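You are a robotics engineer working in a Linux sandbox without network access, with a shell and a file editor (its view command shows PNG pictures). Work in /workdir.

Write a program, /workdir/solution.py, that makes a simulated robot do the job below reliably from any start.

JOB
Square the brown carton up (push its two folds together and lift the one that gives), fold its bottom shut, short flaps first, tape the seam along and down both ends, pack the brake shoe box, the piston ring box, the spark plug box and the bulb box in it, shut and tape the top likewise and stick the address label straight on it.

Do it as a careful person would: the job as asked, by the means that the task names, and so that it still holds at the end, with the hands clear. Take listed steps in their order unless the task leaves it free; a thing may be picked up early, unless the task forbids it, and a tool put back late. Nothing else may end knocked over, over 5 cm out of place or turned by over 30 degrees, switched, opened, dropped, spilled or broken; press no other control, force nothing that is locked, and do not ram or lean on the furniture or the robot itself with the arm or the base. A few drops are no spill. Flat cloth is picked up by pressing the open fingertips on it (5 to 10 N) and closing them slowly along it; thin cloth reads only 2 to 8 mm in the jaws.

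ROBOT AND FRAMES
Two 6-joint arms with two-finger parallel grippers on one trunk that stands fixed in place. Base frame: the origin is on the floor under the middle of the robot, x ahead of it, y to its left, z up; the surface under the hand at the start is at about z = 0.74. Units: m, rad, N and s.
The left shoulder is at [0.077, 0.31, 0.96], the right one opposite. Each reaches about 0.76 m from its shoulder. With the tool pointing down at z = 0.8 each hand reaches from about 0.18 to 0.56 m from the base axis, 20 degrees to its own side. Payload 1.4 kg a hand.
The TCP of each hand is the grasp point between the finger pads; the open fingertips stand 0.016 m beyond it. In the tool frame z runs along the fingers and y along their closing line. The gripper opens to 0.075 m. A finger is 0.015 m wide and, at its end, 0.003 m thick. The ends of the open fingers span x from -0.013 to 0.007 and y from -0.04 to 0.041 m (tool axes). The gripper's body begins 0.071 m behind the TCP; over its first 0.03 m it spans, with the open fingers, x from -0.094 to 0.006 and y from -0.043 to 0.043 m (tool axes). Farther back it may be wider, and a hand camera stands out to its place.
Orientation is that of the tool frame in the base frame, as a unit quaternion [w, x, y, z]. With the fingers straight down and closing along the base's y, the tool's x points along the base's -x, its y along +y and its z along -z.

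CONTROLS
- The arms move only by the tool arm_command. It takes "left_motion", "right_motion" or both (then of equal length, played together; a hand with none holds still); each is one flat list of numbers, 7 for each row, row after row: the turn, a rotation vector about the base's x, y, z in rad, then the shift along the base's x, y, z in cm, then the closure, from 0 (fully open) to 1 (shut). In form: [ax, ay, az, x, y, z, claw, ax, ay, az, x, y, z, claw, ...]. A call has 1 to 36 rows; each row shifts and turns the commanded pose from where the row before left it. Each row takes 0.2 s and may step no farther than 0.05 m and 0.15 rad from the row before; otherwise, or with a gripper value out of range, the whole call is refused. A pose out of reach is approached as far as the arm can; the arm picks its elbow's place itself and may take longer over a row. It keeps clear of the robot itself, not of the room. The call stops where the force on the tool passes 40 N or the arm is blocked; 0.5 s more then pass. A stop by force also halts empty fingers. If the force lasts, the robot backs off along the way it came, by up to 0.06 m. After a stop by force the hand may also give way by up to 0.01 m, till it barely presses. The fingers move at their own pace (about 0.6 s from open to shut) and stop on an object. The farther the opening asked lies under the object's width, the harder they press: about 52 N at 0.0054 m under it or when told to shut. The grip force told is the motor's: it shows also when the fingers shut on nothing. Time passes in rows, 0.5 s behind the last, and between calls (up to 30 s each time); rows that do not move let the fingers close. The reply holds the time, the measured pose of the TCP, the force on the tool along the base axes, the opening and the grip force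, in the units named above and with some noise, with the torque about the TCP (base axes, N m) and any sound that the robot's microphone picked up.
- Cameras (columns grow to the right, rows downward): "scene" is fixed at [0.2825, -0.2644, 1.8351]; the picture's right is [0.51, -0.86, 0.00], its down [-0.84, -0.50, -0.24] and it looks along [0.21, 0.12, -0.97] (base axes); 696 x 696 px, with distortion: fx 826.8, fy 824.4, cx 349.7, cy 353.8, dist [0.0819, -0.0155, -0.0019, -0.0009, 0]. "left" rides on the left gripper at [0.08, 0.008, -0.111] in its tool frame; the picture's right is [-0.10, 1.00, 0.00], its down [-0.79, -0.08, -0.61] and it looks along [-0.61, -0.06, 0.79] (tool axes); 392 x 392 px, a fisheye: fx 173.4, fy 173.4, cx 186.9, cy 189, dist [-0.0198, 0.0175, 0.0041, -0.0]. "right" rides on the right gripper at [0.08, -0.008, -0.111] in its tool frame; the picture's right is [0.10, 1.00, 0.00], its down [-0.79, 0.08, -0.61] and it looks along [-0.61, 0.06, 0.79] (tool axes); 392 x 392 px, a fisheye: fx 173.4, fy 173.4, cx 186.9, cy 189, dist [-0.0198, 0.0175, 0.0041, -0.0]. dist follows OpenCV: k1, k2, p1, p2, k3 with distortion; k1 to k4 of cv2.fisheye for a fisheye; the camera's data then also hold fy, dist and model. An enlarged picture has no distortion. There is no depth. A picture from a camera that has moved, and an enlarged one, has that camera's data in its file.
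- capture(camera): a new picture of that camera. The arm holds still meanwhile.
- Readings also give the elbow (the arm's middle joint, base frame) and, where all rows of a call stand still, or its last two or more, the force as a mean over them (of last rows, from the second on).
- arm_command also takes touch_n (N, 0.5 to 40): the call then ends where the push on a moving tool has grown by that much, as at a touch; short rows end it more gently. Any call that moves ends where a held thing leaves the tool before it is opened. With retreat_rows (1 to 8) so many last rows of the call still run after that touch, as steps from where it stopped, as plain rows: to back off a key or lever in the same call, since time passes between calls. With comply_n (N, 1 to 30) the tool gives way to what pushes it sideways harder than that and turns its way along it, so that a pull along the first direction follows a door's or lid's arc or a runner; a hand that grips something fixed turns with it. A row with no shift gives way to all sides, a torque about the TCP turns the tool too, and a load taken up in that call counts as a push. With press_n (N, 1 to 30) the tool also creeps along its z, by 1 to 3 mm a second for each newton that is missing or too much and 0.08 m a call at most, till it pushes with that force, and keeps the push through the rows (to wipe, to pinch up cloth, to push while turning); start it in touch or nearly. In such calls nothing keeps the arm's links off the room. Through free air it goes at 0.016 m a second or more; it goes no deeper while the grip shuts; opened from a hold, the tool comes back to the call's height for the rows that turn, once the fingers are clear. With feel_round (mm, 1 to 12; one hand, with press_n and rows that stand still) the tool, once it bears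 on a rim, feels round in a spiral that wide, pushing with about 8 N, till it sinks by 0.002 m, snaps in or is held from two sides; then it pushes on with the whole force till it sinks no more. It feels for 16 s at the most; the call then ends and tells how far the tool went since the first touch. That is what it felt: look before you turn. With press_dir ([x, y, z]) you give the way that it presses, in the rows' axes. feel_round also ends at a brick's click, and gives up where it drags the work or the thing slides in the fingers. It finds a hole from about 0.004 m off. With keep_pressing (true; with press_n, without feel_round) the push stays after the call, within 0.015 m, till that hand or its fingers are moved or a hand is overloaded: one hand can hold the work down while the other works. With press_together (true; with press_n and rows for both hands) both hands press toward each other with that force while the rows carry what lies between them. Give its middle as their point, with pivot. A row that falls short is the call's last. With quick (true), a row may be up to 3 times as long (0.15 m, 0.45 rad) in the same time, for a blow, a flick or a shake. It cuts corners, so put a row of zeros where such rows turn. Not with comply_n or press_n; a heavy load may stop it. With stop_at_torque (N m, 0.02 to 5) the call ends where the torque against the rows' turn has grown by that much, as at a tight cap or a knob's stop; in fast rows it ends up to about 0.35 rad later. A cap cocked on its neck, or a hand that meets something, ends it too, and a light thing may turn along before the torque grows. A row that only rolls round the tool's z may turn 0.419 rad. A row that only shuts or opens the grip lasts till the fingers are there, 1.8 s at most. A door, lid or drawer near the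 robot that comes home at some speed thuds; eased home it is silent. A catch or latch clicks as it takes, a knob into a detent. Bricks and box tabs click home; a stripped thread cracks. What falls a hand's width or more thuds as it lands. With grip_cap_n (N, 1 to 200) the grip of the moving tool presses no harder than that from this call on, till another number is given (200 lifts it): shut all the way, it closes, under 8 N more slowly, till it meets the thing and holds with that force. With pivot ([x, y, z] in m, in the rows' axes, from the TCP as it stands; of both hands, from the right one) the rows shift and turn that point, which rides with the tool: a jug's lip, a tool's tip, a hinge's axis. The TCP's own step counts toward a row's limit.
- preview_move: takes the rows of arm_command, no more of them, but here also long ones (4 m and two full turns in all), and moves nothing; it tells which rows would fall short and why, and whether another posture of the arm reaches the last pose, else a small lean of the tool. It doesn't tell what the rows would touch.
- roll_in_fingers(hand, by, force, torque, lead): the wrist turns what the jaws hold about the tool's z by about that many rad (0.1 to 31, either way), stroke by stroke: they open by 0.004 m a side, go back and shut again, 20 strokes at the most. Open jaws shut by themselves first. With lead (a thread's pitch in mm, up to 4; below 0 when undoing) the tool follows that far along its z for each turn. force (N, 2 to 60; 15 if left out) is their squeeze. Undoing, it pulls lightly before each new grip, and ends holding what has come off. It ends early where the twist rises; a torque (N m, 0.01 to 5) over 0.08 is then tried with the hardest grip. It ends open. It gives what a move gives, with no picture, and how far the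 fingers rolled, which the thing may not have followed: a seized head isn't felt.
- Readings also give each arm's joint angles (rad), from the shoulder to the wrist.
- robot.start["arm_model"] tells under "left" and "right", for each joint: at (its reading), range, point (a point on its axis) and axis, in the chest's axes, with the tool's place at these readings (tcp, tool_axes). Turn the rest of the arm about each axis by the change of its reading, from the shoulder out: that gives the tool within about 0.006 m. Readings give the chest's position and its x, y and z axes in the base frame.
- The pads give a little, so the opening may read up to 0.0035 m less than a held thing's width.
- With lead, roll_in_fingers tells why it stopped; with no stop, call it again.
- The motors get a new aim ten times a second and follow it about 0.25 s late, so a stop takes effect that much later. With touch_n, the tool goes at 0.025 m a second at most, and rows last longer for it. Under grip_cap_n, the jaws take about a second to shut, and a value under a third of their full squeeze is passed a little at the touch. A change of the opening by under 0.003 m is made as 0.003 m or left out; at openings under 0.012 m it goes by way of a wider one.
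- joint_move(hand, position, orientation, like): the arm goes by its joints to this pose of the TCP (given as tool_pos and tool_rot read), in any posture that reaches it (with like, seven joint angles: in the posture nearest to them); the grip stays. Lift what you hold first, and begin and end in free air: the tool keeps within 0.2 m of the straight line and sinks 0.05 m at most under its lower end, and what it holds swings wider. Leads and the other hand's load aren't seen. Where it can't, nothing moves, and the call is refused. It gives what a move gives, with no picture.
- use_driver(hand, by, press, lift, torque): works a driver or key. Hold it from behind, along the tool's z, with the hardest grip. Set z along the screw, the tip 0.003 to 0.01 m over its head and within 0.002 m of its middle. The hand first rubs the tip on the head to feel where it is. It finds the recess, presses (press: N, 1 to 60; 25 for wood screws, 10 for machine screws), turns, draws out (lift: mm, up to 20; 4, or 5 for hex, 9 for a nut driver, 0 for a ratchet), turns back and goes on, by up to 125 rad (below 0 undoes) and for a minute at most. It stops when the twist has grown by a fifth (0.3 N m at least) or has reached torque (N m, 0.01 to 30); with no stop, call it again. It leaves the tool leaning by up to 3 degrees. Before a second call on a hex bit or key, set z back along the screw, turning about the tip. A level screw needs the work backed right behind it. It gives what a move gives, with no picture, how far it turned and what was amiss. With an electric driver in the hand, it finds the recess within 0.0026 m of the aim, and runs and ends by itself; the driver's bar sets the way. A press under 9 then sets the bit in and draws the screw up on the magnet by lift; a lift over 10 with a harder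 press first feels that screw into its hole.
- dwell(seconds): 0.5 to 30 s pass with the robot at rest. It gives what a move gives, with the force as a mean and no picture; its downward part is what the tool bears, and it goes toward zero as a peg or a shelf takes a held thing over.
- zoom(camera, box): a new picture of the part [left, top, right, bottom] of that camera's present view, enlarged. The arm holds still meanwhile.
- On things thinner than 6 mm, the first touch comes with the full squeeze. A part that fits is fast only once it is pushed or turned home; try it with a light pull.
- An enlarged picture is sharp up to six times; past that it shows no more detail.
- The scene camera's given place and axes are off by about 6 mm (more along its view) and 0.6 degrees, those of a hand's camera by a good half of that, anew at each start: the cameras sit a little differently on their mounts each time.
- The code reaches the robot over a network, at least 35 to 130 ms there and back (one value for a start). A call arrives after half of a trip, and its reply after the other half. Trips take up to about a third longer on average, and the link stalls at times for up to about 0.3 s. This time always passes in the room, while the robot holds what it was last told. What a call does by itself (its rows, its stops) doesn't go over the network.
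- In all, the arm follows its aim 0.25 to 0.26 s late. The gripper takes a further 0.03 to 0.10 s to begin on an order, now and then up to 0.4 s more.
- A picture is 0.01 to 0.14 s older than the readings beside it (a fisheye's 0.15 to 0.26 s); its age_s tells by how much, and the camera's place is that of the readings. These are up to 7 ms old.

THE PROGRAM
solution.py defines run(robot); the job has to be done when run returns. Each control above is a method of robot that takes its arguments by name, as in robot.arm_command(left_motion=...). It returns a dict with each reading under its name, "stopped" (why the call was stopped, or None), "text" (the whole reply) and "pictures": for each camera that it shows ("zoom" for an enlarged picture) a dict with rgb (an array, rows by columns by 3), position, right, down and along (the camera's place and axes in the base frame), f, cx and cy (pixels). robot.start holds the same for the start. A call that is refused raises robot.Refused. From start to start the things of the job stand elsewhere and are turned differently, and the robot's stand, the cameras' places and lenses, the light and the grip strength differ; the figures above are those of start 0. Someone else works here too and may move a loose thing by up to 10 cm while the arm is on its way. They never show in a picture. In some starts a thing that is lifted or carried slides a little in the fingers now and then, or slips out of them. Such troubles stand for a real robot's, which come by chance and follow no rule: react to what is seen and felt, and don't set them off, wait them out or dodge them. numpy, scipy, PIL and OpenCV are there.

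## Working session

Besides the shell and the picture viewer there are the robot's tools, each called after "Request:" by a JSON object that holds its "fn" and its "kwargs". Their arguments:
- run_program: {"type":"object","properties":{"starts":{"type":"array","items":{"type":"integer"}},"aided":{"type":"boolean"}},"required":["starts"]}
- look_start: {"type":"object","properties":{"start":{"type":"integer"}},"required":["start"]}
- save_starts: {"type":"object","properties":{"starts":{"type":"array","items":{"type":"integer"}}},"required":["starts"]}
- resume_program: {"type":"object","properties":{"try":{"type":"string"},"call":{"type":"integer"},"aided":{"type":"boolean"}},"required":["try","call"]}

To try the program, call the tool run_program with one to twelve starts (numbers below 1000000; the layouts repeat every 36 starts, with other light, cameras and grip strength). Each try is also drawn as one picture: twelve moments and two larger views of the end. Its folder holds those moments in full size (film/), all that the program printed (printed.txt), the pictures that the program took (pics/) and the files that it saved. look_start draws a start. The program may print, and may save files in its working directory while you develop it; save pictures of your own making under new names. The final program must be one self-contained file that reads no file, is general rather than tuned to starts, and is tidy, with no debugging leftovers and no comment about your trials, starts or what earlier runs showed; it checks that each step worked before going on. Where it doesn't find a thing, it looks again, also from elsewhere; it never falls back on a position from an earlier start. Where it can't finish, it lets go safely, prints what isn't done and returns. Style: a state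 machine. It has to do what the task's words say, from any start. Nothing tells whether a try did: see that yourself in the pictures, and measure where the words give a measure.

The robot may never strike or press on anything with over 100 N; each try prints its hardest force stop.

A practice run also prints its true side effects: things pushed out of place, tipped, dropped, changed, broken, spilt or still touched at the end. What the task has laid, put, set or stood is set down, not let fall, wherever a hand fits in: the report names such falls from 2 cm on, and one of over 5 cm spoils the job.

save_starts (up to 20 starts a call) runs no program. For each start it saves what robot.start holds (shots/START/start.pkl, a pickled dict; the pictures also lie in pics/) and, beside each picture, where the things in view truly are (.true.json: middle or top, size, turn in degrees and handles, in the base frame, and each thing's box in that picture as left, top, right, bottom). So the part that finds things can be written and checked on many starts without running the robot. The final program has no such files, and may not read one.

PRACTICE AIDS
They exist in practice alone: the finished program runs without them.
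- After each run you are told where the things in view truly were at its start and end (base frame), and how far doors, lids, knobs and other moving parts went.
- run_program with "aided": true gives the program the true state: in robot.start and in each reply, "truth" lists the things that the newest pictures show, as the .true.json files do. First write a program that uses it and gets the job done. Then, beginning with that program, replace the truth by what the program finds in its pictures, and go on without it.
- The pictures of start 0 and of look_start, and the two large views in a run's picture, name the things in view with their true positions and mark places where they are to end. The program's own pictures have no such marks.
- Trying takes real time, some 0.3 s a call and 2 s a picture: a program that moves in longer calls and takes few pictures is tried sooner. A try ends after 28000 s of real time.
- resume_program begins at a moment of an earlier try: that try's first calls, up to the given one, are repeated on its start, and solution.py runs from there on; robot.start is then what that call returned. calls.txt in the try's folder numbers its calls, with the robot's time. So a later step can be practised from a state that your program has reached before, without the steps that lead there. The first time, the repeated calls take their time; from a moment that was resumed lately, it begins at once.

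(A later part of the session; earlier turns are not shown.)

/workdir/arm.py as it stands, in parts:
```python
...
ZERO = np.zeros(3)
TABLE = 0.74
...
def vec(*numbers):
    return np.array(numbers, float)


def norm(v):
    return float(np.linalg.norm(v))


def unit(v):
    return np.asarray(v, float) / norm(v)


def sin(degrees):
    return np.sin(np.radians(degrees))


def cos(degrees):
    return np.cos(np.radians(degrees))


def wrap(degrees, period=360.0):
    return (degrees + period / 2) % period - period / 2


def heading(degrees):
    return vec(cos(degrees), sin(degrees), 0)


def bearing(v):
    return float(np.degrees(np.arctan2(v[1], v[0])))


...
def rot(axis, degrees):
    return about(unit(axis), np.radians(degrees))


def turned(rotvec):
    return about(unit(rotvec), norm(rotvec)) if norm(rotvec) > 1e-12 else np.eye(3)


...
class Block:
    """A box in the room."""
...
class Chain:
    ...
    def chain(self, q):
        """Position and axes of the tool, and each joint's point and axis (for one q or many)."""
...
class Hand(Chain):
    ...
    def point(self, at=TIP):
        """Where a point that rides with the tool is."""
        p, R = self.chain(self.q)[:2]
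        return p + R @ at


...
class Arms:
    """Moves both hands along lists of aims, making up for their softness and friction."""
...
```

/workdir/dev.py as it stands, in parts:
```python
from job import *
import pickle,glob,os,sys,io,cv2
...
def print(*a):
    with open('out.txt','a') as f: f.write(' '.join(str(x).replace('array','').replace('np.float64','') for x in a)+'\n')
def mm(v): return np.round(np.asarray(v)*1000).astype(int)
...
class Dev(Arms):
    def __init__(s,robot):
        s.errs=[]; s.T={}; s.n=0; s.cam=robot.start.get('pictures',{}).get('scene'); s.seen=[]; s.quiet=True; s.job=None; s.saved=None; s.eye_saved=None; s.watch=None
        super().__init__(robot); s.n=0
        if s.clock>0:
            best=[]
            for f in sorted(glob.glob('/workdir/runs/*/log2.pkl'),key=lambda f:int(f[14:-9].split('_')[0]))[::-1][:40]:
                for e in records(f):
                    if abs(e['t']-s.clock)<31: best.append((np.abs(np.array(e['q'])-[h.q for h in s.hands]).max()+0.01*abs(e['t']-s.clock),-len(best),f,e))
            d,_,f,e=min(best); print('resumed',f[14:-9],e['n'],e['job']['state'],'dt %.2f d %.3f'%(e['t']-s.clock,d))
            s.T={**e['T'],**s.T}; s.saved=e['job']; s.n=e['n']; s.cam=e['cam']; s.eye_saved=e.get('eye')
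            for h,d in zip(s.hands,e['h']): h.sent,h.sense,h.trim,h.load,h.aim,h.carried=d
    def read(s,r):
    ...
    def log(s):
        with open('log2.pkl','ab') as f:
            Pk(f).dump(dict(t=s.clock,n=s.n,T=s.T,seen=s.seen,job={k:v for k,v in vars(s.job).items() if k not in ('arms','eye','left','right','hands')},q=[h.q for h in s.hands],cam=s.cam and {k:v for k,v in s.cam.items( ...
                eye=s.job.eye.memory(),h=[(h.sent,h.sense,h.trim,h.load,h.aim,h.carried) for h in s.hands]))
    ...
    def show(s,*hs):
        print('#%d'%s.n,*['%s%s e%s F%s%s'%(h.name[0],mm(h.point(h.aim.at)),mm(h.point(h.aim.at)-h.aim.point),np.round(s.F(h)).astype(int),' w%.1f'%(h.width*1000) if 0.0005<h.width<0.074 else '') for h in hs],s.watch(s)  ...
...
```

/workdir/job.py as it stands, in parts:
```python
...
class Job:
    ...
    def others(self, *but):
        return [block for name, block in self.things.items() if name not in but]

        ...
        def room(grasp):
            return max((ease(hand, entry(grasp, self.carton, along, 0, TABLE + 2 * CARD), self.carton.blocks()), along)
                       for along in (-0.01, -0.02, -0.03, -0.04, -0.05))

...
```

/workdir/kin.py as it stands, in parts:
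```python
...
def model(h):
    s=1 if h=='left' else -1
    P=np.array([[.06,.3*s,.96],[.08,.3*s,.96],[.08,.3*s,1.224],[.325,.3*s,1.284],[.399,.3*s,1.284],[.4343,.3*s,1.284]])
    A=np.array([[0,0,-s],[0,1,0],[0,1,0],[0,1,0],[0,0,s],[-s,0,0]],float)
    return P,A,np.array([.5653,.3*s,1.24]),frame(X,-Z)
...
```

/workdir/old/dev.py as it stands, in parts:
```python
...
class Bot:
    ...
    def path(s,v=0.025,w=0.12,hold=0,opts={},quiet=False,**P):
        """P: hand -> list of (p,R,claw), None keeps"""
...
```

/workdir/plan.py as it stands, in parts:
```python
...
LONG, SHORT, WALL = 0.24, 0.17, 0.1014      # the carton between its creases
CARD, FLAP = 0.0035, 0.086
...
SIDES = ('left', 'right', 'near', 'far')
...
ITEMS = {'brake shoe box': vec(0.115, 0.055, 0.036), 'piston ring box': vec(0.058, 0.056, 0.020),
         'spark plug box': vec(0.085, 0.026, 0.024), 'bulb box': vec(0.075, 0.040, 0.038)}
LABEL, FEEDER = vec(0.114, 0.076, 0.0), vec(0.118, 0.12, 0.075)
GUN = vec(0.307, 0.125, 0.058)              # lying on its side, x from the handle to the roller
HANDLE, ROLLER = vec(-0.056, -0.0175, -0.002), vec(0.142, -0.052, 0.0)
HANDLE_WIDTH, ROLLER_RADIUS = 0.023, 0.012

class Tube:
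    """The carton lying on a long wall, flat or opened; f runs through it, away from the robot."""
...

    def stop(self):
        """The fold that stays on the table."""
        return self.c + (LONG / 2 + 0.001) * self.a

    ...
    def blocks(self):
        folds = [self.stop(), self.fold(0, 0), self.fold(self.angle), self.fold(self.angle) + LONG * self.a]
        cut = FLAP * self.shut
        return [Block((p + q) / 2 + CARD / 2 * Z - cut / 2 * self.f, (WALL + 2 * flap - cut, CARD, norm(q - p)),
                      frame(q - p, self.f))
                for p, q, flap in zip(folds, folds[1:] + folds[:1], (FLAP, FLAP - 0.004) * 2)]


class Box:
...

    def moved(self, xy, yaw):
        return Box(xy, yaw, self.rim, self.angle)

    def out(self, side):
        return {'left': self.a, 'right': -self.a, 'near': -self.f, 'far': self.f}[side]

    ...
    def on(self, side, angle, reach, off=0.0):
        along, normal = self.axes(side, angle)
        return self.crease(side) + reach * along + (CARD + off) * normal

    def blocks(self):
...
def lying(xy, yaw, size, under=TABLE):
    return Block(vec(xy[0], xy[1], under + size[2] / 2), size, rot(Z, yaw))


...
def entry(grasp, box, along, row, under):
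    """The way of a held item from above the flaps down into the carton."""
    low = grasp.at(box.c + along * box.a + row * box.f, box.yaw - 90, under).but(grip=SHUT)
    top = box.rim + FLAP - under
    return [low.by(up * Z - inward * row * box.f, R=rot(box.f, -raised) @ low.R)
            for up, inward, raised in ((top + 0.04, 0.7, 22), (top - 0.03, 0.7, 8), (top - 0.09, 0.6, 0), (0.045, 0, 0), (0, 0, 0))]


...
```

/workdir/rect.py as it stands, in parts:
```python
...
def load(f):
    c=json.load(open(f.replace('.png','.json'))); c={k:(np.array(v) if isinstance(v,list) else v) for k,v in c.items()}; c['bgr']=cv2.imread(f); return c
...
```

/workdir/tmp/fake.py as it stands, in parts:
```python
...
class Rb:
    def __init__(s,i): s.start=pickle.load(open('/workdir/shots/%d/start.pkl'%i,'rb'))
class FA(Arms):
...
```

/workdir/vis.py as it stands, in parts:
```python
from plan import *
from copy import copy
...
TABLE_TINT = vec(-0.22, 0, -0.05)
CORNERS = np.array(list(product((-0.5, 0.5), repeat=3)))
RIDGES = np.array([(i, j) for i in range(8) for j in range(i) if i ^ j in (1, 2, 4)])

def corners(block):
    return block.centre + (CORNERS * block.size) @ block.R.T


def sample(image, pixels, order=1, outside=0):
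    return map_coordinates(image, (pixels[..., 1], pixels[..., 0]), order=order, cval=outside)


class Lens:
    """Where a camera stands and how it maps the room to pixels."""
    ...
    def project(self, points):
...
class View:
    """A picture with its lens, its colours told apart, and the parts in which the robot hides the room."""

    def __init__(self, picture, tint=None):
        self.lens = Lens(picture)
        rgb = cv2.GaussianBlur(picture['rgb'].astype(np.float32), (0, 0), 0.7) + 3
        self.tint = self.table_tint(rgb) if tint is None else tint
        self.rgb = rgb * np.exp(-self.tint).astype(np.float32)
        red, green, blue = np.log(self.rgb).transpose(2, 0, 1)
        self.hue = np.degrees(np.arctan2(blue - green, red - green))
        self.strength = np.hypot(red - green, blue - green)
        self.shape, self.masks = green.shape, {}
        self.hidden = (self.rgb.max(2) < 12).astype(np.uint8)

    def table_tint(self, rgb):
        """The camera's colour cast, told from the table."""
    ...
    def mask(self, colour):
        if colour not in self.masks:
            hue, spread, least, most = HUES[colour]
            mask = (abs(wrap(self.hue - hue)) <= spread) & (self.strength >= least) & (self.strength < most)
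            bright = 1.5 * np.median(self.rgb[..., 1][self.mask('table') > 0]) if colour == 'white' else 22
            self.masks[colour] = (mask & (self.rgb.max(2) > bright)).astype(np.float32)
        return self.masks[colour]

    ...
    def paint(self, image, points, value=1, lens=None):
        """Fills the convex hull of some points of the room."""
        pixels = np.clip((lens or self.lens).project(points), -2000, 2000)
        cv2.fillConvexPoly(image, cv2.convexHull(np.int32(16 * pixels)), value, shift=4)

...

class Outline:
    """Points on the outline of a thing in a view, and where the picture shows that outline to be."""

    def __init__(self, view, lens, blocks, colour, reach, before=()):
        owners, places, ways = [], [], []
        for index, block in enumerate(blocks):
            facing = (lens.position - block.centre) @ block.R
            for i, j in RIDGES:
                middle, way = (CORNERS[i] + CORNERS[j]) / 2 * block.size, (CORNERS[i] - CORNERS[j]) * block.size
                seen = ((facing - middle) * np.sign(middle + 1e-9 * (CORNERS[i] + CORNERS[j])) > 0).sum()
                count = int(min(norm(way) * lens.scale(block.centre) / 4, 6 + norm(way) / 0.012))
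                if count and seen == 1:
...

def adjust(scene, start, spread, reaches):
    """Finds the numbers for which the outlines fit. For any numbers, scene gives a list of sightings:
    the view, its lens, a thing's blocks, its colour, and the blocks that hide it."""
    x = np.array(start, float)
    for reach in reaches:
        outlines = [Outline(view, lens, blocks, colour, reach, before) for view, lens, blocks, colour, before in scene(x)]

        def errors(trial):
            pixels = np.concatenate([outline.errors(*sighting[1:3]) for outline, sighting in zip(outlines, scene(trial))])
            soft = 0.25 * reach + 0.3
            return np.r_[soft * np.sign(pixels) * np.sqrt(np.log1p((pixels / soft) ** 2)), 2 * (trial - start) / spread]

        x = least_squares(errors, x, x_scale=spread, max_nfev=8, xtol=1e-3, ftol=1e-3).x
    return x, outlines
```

View /workdir/tmp/a.png

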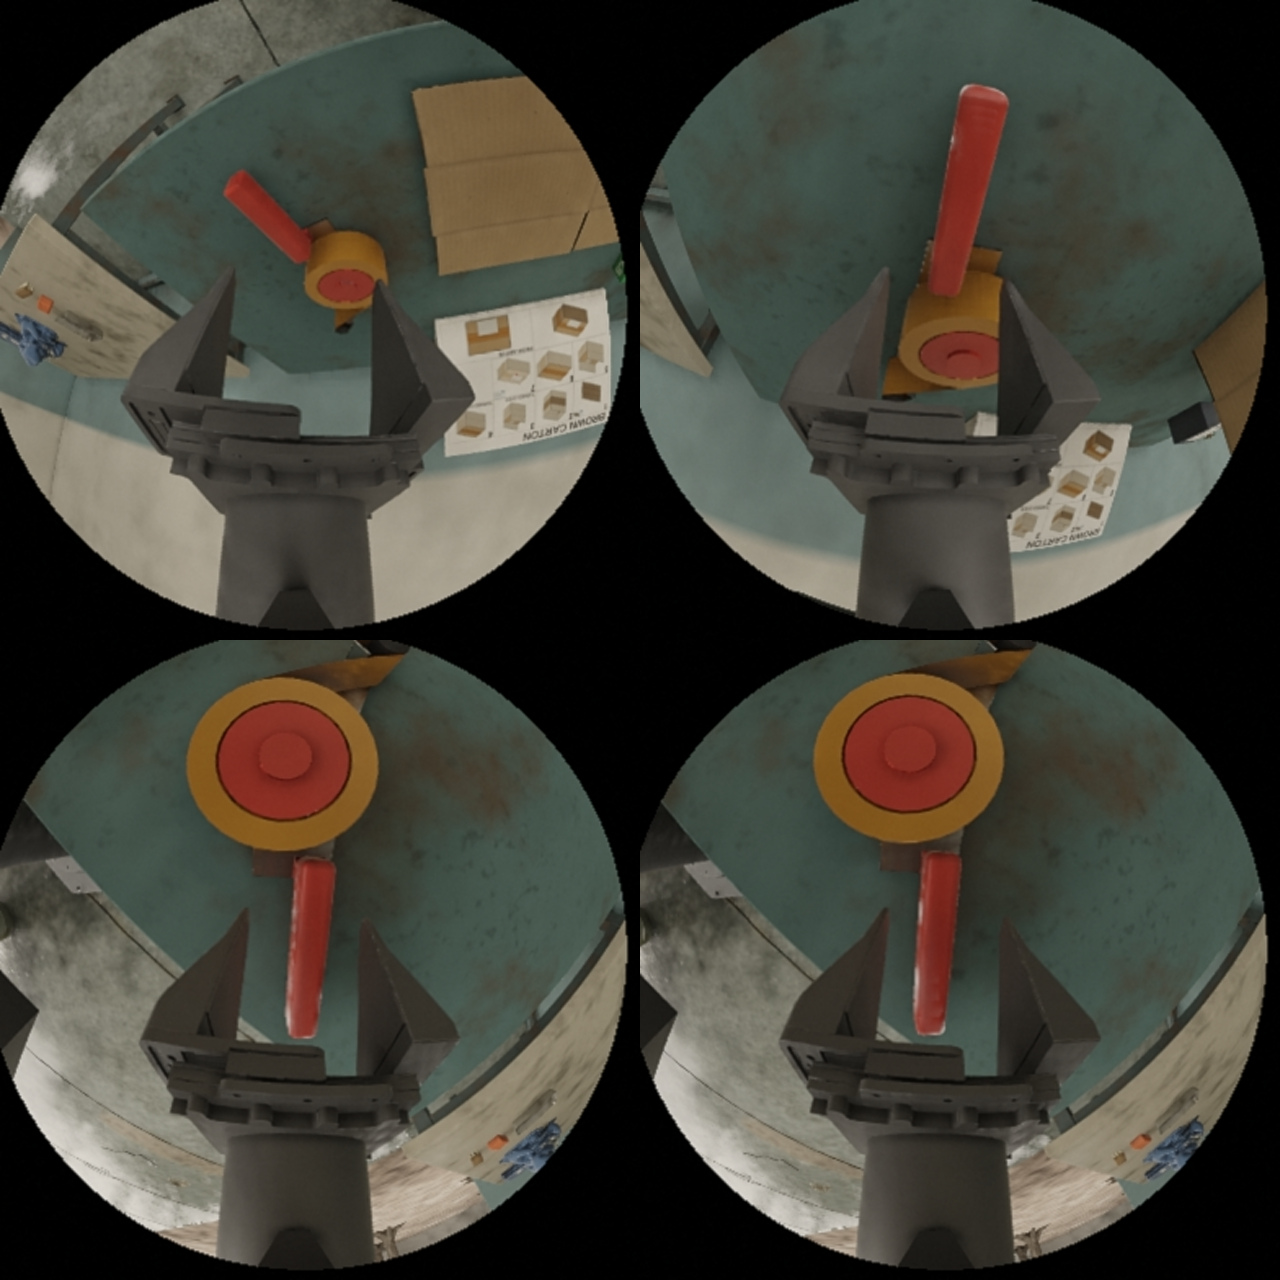

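```bash
cd /workdir; python3 - <<'P'
s=open('vis.py').read()
s=s.replace('''CORNERS = np.array(list(product((-0.5, 0.5), repeat=3)))
''','''CELL = 0.002                  # of maps of the table
CORNERS = np.array(list(product((-0.5, 0.5), repeat=3)))
''')
s=s.replace('''def sample(image''','''def hides(block, eye, points):
    """Whether the block lies between the eye and each point."""
    start, ways = (eye - block.centre) @ block.R, (points - eye) @ block.R + 1e-12
    bounds = np.array([(side * block.size - start) / ways for side in (-0.5, 0.5)])
    return bounds.min(0).max(-1) < np.minimum(bounds.max(0).min(-1), 1)


def sample(image''')
s=s.replace('''    def __init__(self, picture, tint=None):
        self.lens = Lens(picture)
        rgb = cv2.GaussianBlur(picture['rgb'].astype(np.float32), (0, 0), 0.7) + 3
        self.tint = self.table_tint(rgb) if tint is None else tint
        self.rgb = rgb * np.exp(-self.tint).astype(np.float32)
''','''    def __init__(self, rgb, lens):
        self.lens = lens
        rgb = cv2.GaussianBlur(rgb.astype(np.float32), (0, 0), 0.7) + 3
        self.rgb = rgb * np.exp(-self.table_tint(rgb)).astype(np.float32)
''')
a=s.index('\n\nclass Outline:')
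s=s[:a]+'''
    def evidence(self, colour):
        """For each pixel, how much it speaks for a thing of this colour being there."""
        return (1.3 * self.mask(colour) - 0.3 - 0.7 * self.mask('table')) * (1 - self.hidden)

    def map(self, image, height, low, high):
        """An image as it would lie at a height, between two corners of the table."""
        grid = np.meshgrid(*(np.arange(a, b, CELL) for a, b in zip(low, high)), [height], indexing='ij')
        return sample(image, self.lens.project(np.stack(grid, -1)[:, :, 0]))

    def patches(self, colour, height, low, high):
        """The patches of a colour as flat blocks with x the long way, the largest first."""
        cells = np.uint8(self.map(self.mask(colour) * (1 - self.hidden), height, low, high) > 0.5)
        cells = cv2.morphologyEx(cells, cv2.MORPH_CLOSE, np.ones((3, 3), np.uint8))
        cells = cv2.morphologyEx(cells, cv2.MORPH_OPEN, np.ones((3, 3), np.uint8))
        rims = cv2.findContours(cells, cv2.RETR_EXTERNAL, cv2.CHAIN_APPROX_SIMPLE)[0]
        patches = []
        for rim in sorted(rims, key=cv2.contourArea, reverse=True):
            centre, size, yaw = cv2.minAreaRect(rim[..., ::-1].copy())
            patches.append(Block(vec(*(low + CELL * vec(*centre)), height), CELL * vec(max(size) + 1, min(size) + 1, 0),
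                                 rot(Z, wrap(yaw + 90 * (size[1] > size[0]), 180))))
        return patches

    def match(self, model, colour, start, steps, rounds=4):
        """Climbs to the numbers for which the model's blocks cover the most of a colour and the least of others."""
        evidence = self.evidence(colour)

        def worth(x):
            cover = self.cover(model(x))
            return cv2.mean(evidence, cover)[0] * cv2.countNonZero(cover)

        x, best = np.array(start, float), worth(start)
        for scale in 0.5 ** np.arange(rounds):
            before = -np.inf
            while best > before:
                before = best
                for step in scale * np.vstack([np.diag(steps), -np.diag(steps)]):
                    value = worth(x + step)
                    if value > best + 1:
                        x, best = x + step, value
        return x, best

    def share(self, blocks, colour):
        """How much of what can be seen of the blocks has a colour."""
        seen = self.cover(blocks) & ~self.hidden
        return cv2.mean(self.mask(colour), seen)[0] if cv2.countNonZero(seen) > 20 else 0.0
'''+s[a:]
a=s.index('def adjust(')
s=s[:a]+'''def adjust(scene, start, spread, reaches, outlines=None):
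    """Finds the numbers for which the outlines fit. For any numbers, scene gives a list of sightings:
    the view, its lens, a thing's blocks, its colour, and the blocks that hide it."""
    x, given = np.array(start, float), outlines
    for reach in reaches:
        outlines = given or [Outline(*sighting, reach) for sighting in scene(x)]

        def errors(trial):
            pixels = np.concatenate([outline.errors(*sighting[1:3]) for outline, sighting in zip(outlines, scene(trial))])
            soft = 0.25 * reach + 0.3
            return np.r_[soft * np.sign(pixels) * np.sqrt(np.log1p((pixels / soft) ** 2)), 2 * (trial - start) / spread]

        x = least_squares(errors, x, x_scale=spread, max_nfev=8, xtol=1e-3, ftol=1e-3).x
    return x, outlines
'''
s=s.replace("def __init__(self, view, lens, blocks, colour, reach, before=()):","def __init__(self, view, lens, blocks, colour, before, reach):")
open('vis.py','w').write(s)
P
cat > eye.py <<'P'
from vis import *

# --------------------------------------------------------------------------
# Finding the things
# --------------------------------------------------------------------------
COLOURS = {**dict(zip(ITEMS, ('red', 'blue', 'yellow', 'green'))), 'label': 'white', 'carton': 'card'}
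FLAW_SPREAD = np.r_[np.radians((0.8, 0.8, 0.8, 3, 2, 3)), [0.015] * 3, np.radians([0.3] * 3)]
MOUNT_SPREAD = np.r_[[0.006] * 3, np.radians([0.6] * 3)]
FINGER_HULL = np.array([(-0.015, -0.002, 0.019), (0.009, -0.002, 0.019), (0.009, 0.005, 0.019), (-0.015, 0.005, 0.019),
                        (0.009, -0.002, -0.071), (0.009, 0.03, -0.06), (-0.09, -0.002, -0.065), (-0.09, 0.03, -0.065)])
PALM_HULL = np.array(list(product((-0.09, 0.014), (-0.055, 0.055), (-0.062, -0.09, -0.12, -0.2))))
CAMERA_HULL = np.array(list(product((0.0, 0.105), (-0.03, 0.03), (-0.08, -0.15))))
SPOKES = np.array([unit(way) for way in product((-1, 0, 1), repeat=3) if any(way)])


def placed(thing, x):
    """A thing as it lies on the table, with another x, y and yaw."""
    if isinstance(thing, Block):
        return Block(vec(x[0], x[1], thing.centre[2]), thing.size, rot(Z, x[2]))
    return thing.moved(x[:2], x[2])


def place_of(thing):
    return vec(*thing.centre[:2], bearing(thing.R[:, 0])) if isinstance(thing, Block) else vec(*thing.c[:2], thing.yaw)


def blocks_of(thing):
    return [thing] if isinstance(thing, Block) else thing.blocks()


def gun_parts(gun):
    """The red parts: the handle, and the hub of the roll as a star of strips."""
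    hub = gun.centre + gun.R @ HUB
    return [Block(gun.centre + gun.R @ (-0.0935, HANDLE[1], 0), (0.12, HANDLE_WIDTH, 0.028), gun.R)] + [
        Block(hub, (2 * HUB_RADIUS * cos(11.25), 2 * HUB_RADIUS * sin(11.25), 0), rot(Z, angle))
        for angle in np.arange(0, 180, 22.5)]


class Eye:
    """Finds things by their colours and outlines, with cameras whose true places it works out first."""

    def __init__(self, arms):
        self.arms = arms
        self.mounts = dict.fromkeys(('scene', 'left', 'right'), np.zeros(6))    # shift and turn, in the lens's axes
        self.scene = Lens(arms.robot.start['pictures']['scene'])
        self.edges = None             # the table's near and left edge

    # ---- pictures --------------------------------------------------------
    @staticmethod
    def true_lens(told, mount, hand=None, chain=None, q=None):
        lens = told.moved(turned(told.R @ mount[3:]), told.position, told.R @ mount[:3])
        if hand:
            (p, R), (true_p, true_R) = hand.told.chain(q)[:2], chain.chain(q)[:2]
            lens = lens.moved(true_R @ R.T, p, true_p - p)
        return lens

    def view(self, hand=None, around=None):
        """A picture by a hand's camera or by the scene camera, this one enlarged around a point if given."""
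        camera = hand.name if hand else 'scene'
        if around is None:
            picture = self.arms.read(self.arms.robot.capture(camera=camera))['pictures'][camera]
        else:
            half = min(340, 0.3 * self.scene.scale(around))
            middle = np.clip(self.scene.project(around), half, 695 - half)
            box = [int(edge) for edge in (*(middle - half), *(middle + half))]
            picture = self.arms.read(self.arms.robot.zoom(camera=camera, box=box))['pictures']['zoom']
        told = Lens(picture)
        view = View(picture['rgb'], self.true_lens(told, self.mounts[camera], hand, hand, hand and hand.q))
        view.taken = told, hand, hand and hand.q
        for arm in self.arms.hands:
            self.blot(view, arm, arm is hand)
        return view

    @staticmethod
    def blot(view, hand, own):
        """Marks where an arm hides the room."""
        p, R, joints, _ = hand.chain(hand.q)
        hulls = [(FINGER_HULL + hand.width / 2 * Y) * (1, side, 1) for side in (1, -1)] + [PALM_HULL]
        hulls += [ball[:3] + ball[3] * SPOKES for ball in hand.carried] + [CAMERA_HULL] * (not own)
        hulls = [p + hull @ R.T for hull in hulls]
        if not own:
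            links = np.vstack([joints[1:5], p + R @ (-0.044, 0, -0.166)])
            hulls += [np.vstack([a + 0.058 * SPOKES, b + 0.058 * SPOKES]) for a, b in zip(links, links[1:])]
        for hull in hulls:
            if own or ((hull - view.lens.position) @ view.lens.R[:, 2]).min() > 0:
                view.paint(view.hidden, hull)

    def fit(self, view, model, colour, start, spread, before=()):
        """Brings a model's outline on to the one in the picture; it has to be near it already."""
        reach = np.clip(0.008 * view.lens.scale(model(start)[0].centre), 4, 9)
        x, (outline,) = adjust(lambda x: [(view, view.lens, model(x), colour, before)], start, spread,
                               (reach, 0.6 * reach, 3, 2.5))
        return x, outline

    # ---- things ----------------------------------------------------------
    def table(self, view):
        cells = view.map(view.mask('table'), TABLE, (0.17, -0.6), (1.0, 0.7)) > 0.5
        near = np.argmax(cells.sum(1) > 40)
        left = cells.shape[1] - np.argmax(cells[near:near + 175].sum(0)[::-1] > 30)
        self.edges = 0.17 + CELL * near, -0.6 + CELL * left

    def region(self, right=-0.38):
        return vec(self.edges[0] - 0.05, right), vec(0.9, self.edges[1] + 0.03)

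    def find(self, view, name, shapes, region, before=()):
        """The best fit of any of the shapes on any large patch of the thing's colour, or None."""
        colour, found = COLOURS[name], []
        for shape in shapes:
            patches = view.patches(colour, shape.centre[2] + shape.size[2] / 4, *region)
            for patch in [patch for patch in patches if 0.3 < patch.size[:2].prod() / shape.size[:2].prod() < 4][:2]:
                for turn in (0, 90):
                    x, worth = view.match(lambda x: [placed(shape, x)], colour, place_of(patch) + turn * Z, (0.004, 0.004, 8), 3)
                    if view.share([placed(shape, x)], colour) > 0.55:
                        found.append((worth * (1 if shape is shapes[0] else 0.92), shape, x))
        if not found:
            return None
        _, shape, x = max(found, key=lambda entry: entry[0])
        x, outline = self.fit(view, lambda x: [placed(shape, x)], colour, x, vec(0.02, 0.02, 20), before)
        return placed(shape, x)

    def item(self, view, name, region=None, under=TABLE, before=()):
        shapes = [lying(ZERO, 0, ITEMS[name][order], under) for order in ([0, 1, 2], [0, 2, 1], [1, 2, 0])]
        return self.find(view, name, shapes, region or self.region(), before)

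    def label(self, view):
        """The label on its feeder, with x away from the robot."""
        label = self.find(view, 'label', [lying(ZERO, 0, LABEL, TABLE + FEEDER[2])], self.region(-0.15))
        return label and placed(label, vec(*label.centre[:2], wrap(place_of(label)[2], 180)))

    def leaflet(self, view):
        """A block round the leaflet, which stands across the back of the table."""
        for patch in view.patches('white', TABLE, (self.edges[0] + 0.33, -0.8), (1.15, 0.5))[:1]:
            low, high = corners(patch).min(0), corners(patch).max(0)
            if high[1] - low[1] > 0.2:
                return Block((low[0] + 0.1, (low[1] + high[1]) / 2, 0.87), (0.2, high[1] - low[1], 0.27))
        return None

    def flat_carton(self, view):
        for patch in view.patches('card', TABLE, (self.edges[0] - 0.12, -0.62), (self.edges[0] + 0.44, 0.2))[:1]:
            yaw = wrap(place_of(patch)[2], 90)
            return self.carton(view, Tube(patch.centre + SHORT / 2 * heading(yaw + 90), yaw, 2))
        return None

    def gun(self, view, region):
        found = []
        for patch in view.patches('red', TABLE + 0.04, *region)[:3]:
            hub = patch.size[1] > 0.045
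            for turn in range(0, 360, 45 if hub else 180):
                yaw = place_of(patch)[2] + turn
                xy = patch.centre - rot(Z, yaw) @ (HUB if hub else (-0.0935, HANDLE[1], 0))
                found.append(view.match(lambda x: gun_parts(lying(x, x[2], GUN)), 'red', vec(*xy[:2], yaw), (0.008, 0.008, 8), 3))
        if not found:
            return None
        x = max(found, key=lambda entry: entry[1])[0]
        x, outline = self.fit(view, lambda x: gun_parts(lying(x, x[2], GUN)), 'red', x, vec(0.02, 0.02, 20))
        parts = gun_parts(lying(x, x[2], GUN))
        return lying(x, x[2], GUN) if min(view.share(parts[:1], 'red'), view.share(parts[1:], 'red')) > 0.6 else None

    def carton(self, view, *guesses):
        """The carton in whichever of the guessed states fits best, or None."""
        def state(guess, x):
            return Tube(x, x[2], np.clip(x[3], 1, 170), guess.shut) if len(x) > 3 else placed(guess, x)

        found = []
        for guess in guesses:
            free = isinstance(guess, Tube) and not guess.shut
            start = np.r_[place_of(guess), [guess.angle] * free]
            x, worth = view.match(lambda x: state(guess, x).blocks(), 'card', start, vec(0.016, 0.016, 6, 12)[:len(start)])
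            found.append((worth, guess, x))
        _, guess, x = max(found, key=lambda entry: entry[0])
        if isinstance(guess, Box):
            guess = self.flaps(view, placed(guess, x))
        x, outline = self.fit(view, lambda x: state(guess, x).blocks(), 'card', x, vec(0.01, 0.01, 5, 10)[:len(x)])
        carton = state(guess, x)
        self.quality = len(outline.offsets), outline.wanted, np.median(abs(outline.offsets)), view.share(carton.blocks(), 'card')
        return self.flaps(view, carton) if isinstance(carton, Box) else carton

    @staticmethod
    def flaps(view, box):
        """The carton with its upper flaps at the angles where their free edges show."""
        light = cv2.GaussianBlur(np.log(view.rgb.sum(2)), (0, 0), 0.8)
        found = box.moved(box.c, box.yaw)
        for index, side in enumerate(SIDES):
            if box.angle[side] >= 90:
                continue
            across = np.cross(Z, box.out(side)) * (SHORT if index < 2 else LONG)
            angles = np.arange(-30, 100, 1.5)
            points = np.array([box.on(side, angle, FLAP, -CARD / 2) for angle in angles])[:, None]
            points = points + np.linspace(-0.42, 0.42, 25)[:, None] * across
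            pixels = view.lens.project(points)
            step = unit((pixels[0, -1] - pixels[0, 0])[::-1] * (1, -1)) * 0.0025 * view.lens.scale(box.c)
            seen = sample(view.hidden, pixels, 0, 1) == 0
            for block in [block for i, block in enumerate(box.blocks()) if i != 2 * index + 1]:
                seen &= ~hides(block, view.lens.position, points + 0.004 * Z)
            contrast = np.minimum(abs(sample(light, pixels + step) - sample(light, pixels - step)), 0.4)
            worth = (contrast * seen).sum(1) / (seen.sum(1) + 4)
            found.angle[side] = angles[np.argmax((worth + 0.02) * (1 + 2 * np.exp(-((angles - box.angle[side]) / 20) ** 2)))]
        return found
P
python3 - <<'P'
s=open('/workdir/plan.py').read()
s=s.replace("HANDLE_WIDTH, ROLLER_RADIUS = 0.023, 0.012","HUB = vec(0.037, 0.008, 0.025)\nHANDLE_WIDTH, ROLLER_RADIUS, HUB_RADIUS = 0.023, 0.012, 0.037")
s=s.replace('''    def stop(self):
        """The fold that stays''','''    def moved(self, xy, yaw):
        return Tube(xy, yaw, self.angle, self.shut)

    def stop(self):
        """The fold that stays''')
open('/workdir/plan.py','w').write(s)
P
sed -i 's/^from job import \*/from job import */' dev.py; sed -i 's/^from plan import \*/from eye import */' job.py
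cat > tmp/off.py <<'P'
"""offline helpers"""
import sys; sys.path.insert(0,'/workdir')
from dev import *
from builtins import print
import json,time,warnings; warnings.simplefilter('ignore')
class Bot:
    def __init__(s,start): s.start=start; s.pic=None
    def capture(s,camera): return {'pictures':{camera:s.pic or s.start['pictures'][camera]}}
    def zoom(s,camera,box): return {'pictures':{'zoom':s.pic}}
def eye_for(n):
    st=pickle.load(open('/workdir/shots/%d/start.pkl'%n,'rb')); st.pop('text',None); a=Arms(Bot(st)); return Eye(a)
def truth(n,cam='scene'): return {t['name']:t for t in json.load(open('/workdir/shots/%d/pics/000_%s.true.json'%(n,cam)))['things']}
SF=pickle.load(open('/workdir/tmp/scenefit.pkl','rb'))
def true_mount(e,n):
    x=SF[n]; x=x[0] if isinstance(x,tuple) else x; R=e.scene.R; e.mounts['scene']=np.r_[R.T@x[:3],R.T@x[3:6]]
def replay(e,r,hand=None):
    for h,q,w,c in zip(e.arms.hands,r['q'],r['w'],r['carried']): h.q,h.width,h.carried=q,w,c
    e.arms.robot.pic={**r['pic'],'rgb':cv2.imdecode(r['pic']['rgb'],1)}
    return e.view(hand and getattr(e.arms,hand))
def draw(view,blocks,k=1,colour=(0,255,0),im=None):
    if im is None: im=cv2.resize(np.clip(view.rgb*(1-0.3*view.hidden[...,None])+30*view.hidden[...,None]*np.array([1,0,1]),0,255).astype(np.uint8)[...,::-1],None,fx=k,fy=k)
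    for b in blocks:
        for a,c in corners(b)[RIDGES]:
            cv2.polylines(im,[np.int32(((view.lens.project(np.linspace(a,c,6))+0.5)*k-0.5)*16)],False,colour,1,cv2.LINE_AA,4)
    return im
def sheet(ims,cols,size,f='/workdir/tmp/a.png'):
    ims=[cv2.resize(i,(size,size),interpolation=cv2.INTER_AREA) for i in ims]
    while len(ims)%cols: ims.append(ims[0]*0)
    cv2.imwrite(f,np.vstack([np.hstack(ims[i:i+cols]) for i in range(0,len(ims),cols)]))
P
cat > tmp/t1.py <<'P'
from off import *
for n in range(36):
    t0=time.time(); e=eye_for(n); true_mount(e,n); T=truth(n); v=e.view(); e.table(v); out=[]
    for name in list(ITEMS)+['label']:
        b=e.item(v,name) if name in ITEMS else e.label(v); t=T.get(name if name in ITEMS else 'address label')
        if b is None or t is None: out.append('%s:%s/%s'%(name[:5],b is not None,t is not None)); continue
        d=mm(b.centre-t['centre']); dy=wrap(place_of(b)[2]-t['yaw']-90*(name=='label'),180)
        out.append('%d,%d,%.0f%s'%(d[0],d[1],dy,'!' if norm(d)>5 or abs(dy)>3 else ''))
    c=e.flat_carton(v); t=T['brown carton']; l=e.leaflet(v)
    print(n,mm(e.edges),*out,'C',mm(c.c-t['centre'])[:2],'%.1f a%.0f'%(wrap(c.yaw-t['yaw']-90),c.angle),l and (mm(l.centre-l.size/2-e.edges[0]*X)[:2],mm(l.size[1])),'%.1fs'%(time.time()-t0))
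P
cd tmp; python3 t1.py 2>&1 | sed 's/array//g;s/np.int64//g;s/  */ /g'
```

```text
0 [310 400] 1,1,0 41,277,41! 0,1,-1 0,1,0 0,1,0 C [-2 7] 0.2 a1 (([ 444, -398]), (518)) 1.9s
1 [260 352] 2,0,0 1,0,0 1,1,0 1,1,1 1,0,0 C [2 3] 0.5 a1 (([ 476, -666]), (568)) 1.6s
2 [310 452] 0,1,0 1,0,0 1,0,0 1,0,0 1,0,0 C [1 1] 0.3 a1 (([ 416, -536]), (588)) 1.6s
Traceback (most recent call last):
 File "/workdir/tmp/t1.py", line 9, in <module>
 c=e.flat_carton(v); t=T['brown carton']; l=e.leaflet(v)
 ~^^^^^^^^^^^^^^^^
KeyError: 'brown carton'
```

```bash
cd /workdir; python3 - <<'P'
s=open('eye.py').read()
s=s.replace('''                    if view.share([placed(shape, x)], colour) > 0.55:
                        found.append((worth * (1 if shape is shapes[0] else 0.92), shape, x))
''','''                    block = placed(shape, x)
                    around = view.share([Block(block.centre, block.size + (0.08, 0.08, 0), block.R)], colour)
                    if view.share([block], colour) > max(0.55, 1.7 * around) and x[1] < self.edges[1]:
                        found.append((worth * (1 if shape is shapes[0] else 0.92), shape, x))
''')
open('eye.py','w').write(s)
s=open('tmp/t1.py').read()
s=s.replace("t=T['brown carton'];","t=T.get('brown carton',dict(centre=c.c,yaw=c.yaw-90));")
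open('tmp/t1.py','w').write(s)
P
cd tmp; python3 t1.py 2>&1 | sed 's/array//g;s/np.int64//g;s/  */ /g;s/[()]//g'
```

```text
0 [310 400] 1,1,0 0,1,-1 0,1,-1 0,1,0 0,1,0 C [-2 7] 0.2 a1 [ 444, -398], 518 1.9s
1 [260 352] 2,0,0 1,0,0 1,1,0 1,1,1 1,0,0 C [2 3] 0.5 a1 [ 476, -666], 568 1.7s
2 [310 452] 0,1,0 1,0,0 1,0,0 1,0,0 1,0,0 C [1 1] 0.3 a1 [ 416, -536], 588 1.6s
3 [208 350] -1,0,0 2,0,1 spark:False/True bulb :False/True 0,1,1 C [0 0] 0.0 a1 [ 504, -542], 557 1.3s
4 [256 404] 2,0,-0 1,1,1 1,0,0 1,0,1 1,0,-0 C [ 1 -4] -0.2 a1 [ 412, -720], 638 1.5s
5 [208 404] 0,-1,-0 2,0,0 1,-1,-0 1,0,0 1,0,0 C [ 2 -4] 0.7 a1 [ 423, -638], 646 1.6s
6 [256 308] 1,0,-0 2,1,0 1,1,0 2,2,2 0,2,0 C [2 0] 0.5 a1 [ 440, -802], 575 1.4s
7 [360 452] 1,0,0 1,1,0 1,1,-1 0,1,0 0,0,0 C [1 3] 0.7 a1 [ 467, -623], 544 1.8s
8 [202 456] -1,1,0 1,1,-0 1,1,-0 1,2,-0 0,1,-0 C [ 1 -1] -0.4 a1 [ 419, -668], 611 1.9s
9 [206 452] 1,0,-0 1,-1,0 1,-1,0 1,0,1 2,-1,-0 C [ 1 -5] 0.1 a5 [ 516, -580], 603 1.9s
10 [208 354] 0,1,0 1,1,0 1,1,-1 1,0,-0 1,1,-0 C [1 0] 0.6 a1 [ 497, -665], 574 1.7s
11 [258 404] 1,0,-0 1,1,0 1,1,1 2,0,-1 1,0,1 C [ 2 -4] 0.6 a1 [ 297, -660], 625 1.5s
12 [304 456] -1,2,-1 -1,1,-0 0,1,0 -1,2,-0 0,1,-0 C [-2 1] -0.3 a7 [ 499, -429], 928 1.4s
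13 [206 418] 0,1,0 1,1,-1 1,0,-0 0,1,0 1,1,0 C [-1 -4] 0.4 a1 [ 463, -723], 626 1.3s
14 [308 502] -1,1,-1 0,1,-1 0,1,0 1,1,-1 1,1,-0 C [0 1] 0.2 a1 [ 457, -300], 627 1.5s
15 [176 380] 1,-1,-0 0,1,-0 1,0,1 1,0,2 1,0,-0 C [ 2 -4] -0.2 a1 [ 313, -690], 586 1.6s
16 [206 468] 1,0,1 1,1,-1 1,1,-1 1,0,1 0,1,-0 C [ 2 -3] 0.5 a4 [ 446, -454], 590 1.5s
17 [204 402] 0,0,0 pisto:False/True 1,2,0 bulb :False/True label:False/True C [3 0] 0.7 a1 [ 427, -623], 541 1.0s
18 [310 380] 0,0,-0 1,-1,0 0,-1,-0 1,-1,0 1,0,0 C [ 0 -4] -0.2 a1 [ 398, -788], 713 1.4s
19 [304 402] brake:False/True -1,-1,-0 3,4,88! 0,0,-0 146,-307,28! C [ 0 -1] -0.8 a11 [ 461, -541], 586 1.5s
20 [258 404] 9,-32,-89! 1,0,-0 1,1,0 2,-1,-0 2,0,0 C [ 2 -4] 0.7 a1 [ 499, -639], 598 1.3s
21 [202 404] 0,1,0 pisto:False/True 0,1,0 0,2,-0 0,2,-0 C [1 4] 1.1 a1 [ 422, -439], 987 1.7s
22 [258 304] 1,1,1 1,1,0 1,1,-0 1,0,-1 146,-226,-4! C [0 0] 0.0 a1 [ 497, -709], 568 1.7s
23 [170 372] 1,0,0 2,0,0 1,0,1 1,1,0 1,0,-0 C [ 1 -4] 0.1 a1 [ 485, -801], 660 1.8s
24 [306 402] 1,0,-0 1,-1,-0 1,-1,-0 1,0,-0 1,0,-0 C [ 2 -3] 1.1 a1 [ 378, -633], 593 1.7s
25 [202 404] -1,0,0 pisto:False/True 1,0,1 bulb :False/True 1,2,-0 C [1 2] 0.2 a1 [ 418, -492], 518 1.6s
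26 [204 304] 1,1,-0 1,1,0 1,1,-0 2,0,-1 1,1,0 C [0 0] -0.3 a1 [ 418, -756], 560 1.7s
27 [302 406] 1,1,0 1,2,-1 0,1,0 0,2,-0 1,1,0 C [ 25 -186] 21.5 a1 [ 453, -461], 551 1.6s
28 [206 356] 2,2,-0 2,1,0 1,0,0 1,0,-0 1,1,-0 C [ -38 -166] 27.6 a1 [ 440, -544], 554 1.5s
29 [308 302] 1,-1,-1 1,-1,-1 1,-1,0 1,0,0 1,0,-0 C [ 1 -4] 0.5 a1 [ 497, -721], 580 1.5s
30 [204 426] 1,1,0 1,1,-0 0,0,-0 1,1,1 1,1,0 C [ 0 -4] 0.1 a4 [ 379, -484], 607 1.5s
31 [206 452] 1,0,-0 1,0,-1 1,-1,0 1,0,0 0,-1,-0 C [ 2 -5] -0.2 a5 [ 503, -669], 652 1.3s
32 [206 398] 2,1,-0 1,1,1 2,-1,-1 1,0,-0 2,1,-0 C [ 1 -3] -0.3 a4 [ 417, -585], 609 1.5s
33 [170 306] 0,-1,-0 1,0,0 1,-1,0 1,0,0 2,1,-0 C [ 2 -3] 0.3 a1 [ 487, -676], 591 1.9s
34 [170 450] -1,-2,0 -1,0,-1 spark:False/True bulb :False/True 0,0,0 C [-3 3] -0.6 a5 [ 446, -459], 983 1.1s
35 [206 304] 1,0,0 1,0,1 1,0,-0 1,0,-1 1,0,0 C [ 2 -5] 0.5 a1 [ 498, -763], 624 1.4s
```

```bash
cd /workdir/tmp; cat > t.py <<'P'
from off import *
ims=[]
for n in (15,17,23,33,27,34):
    e=eye_for(n); true_mount(e,n); v=e.view(); e.table(v); c=e.flat_carton(v); im=draw(v,c.blocks())
    m=v.mask('table')>0; im[m]=im[m]*0.6+np.array([0,100,0]); cv2.putText(im,str(n),(10,30),0,1,(255,255,255),2); ims.append(im)
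sheet(ims,3,560)
P
python3 t.py
```

```text
(no output)
```

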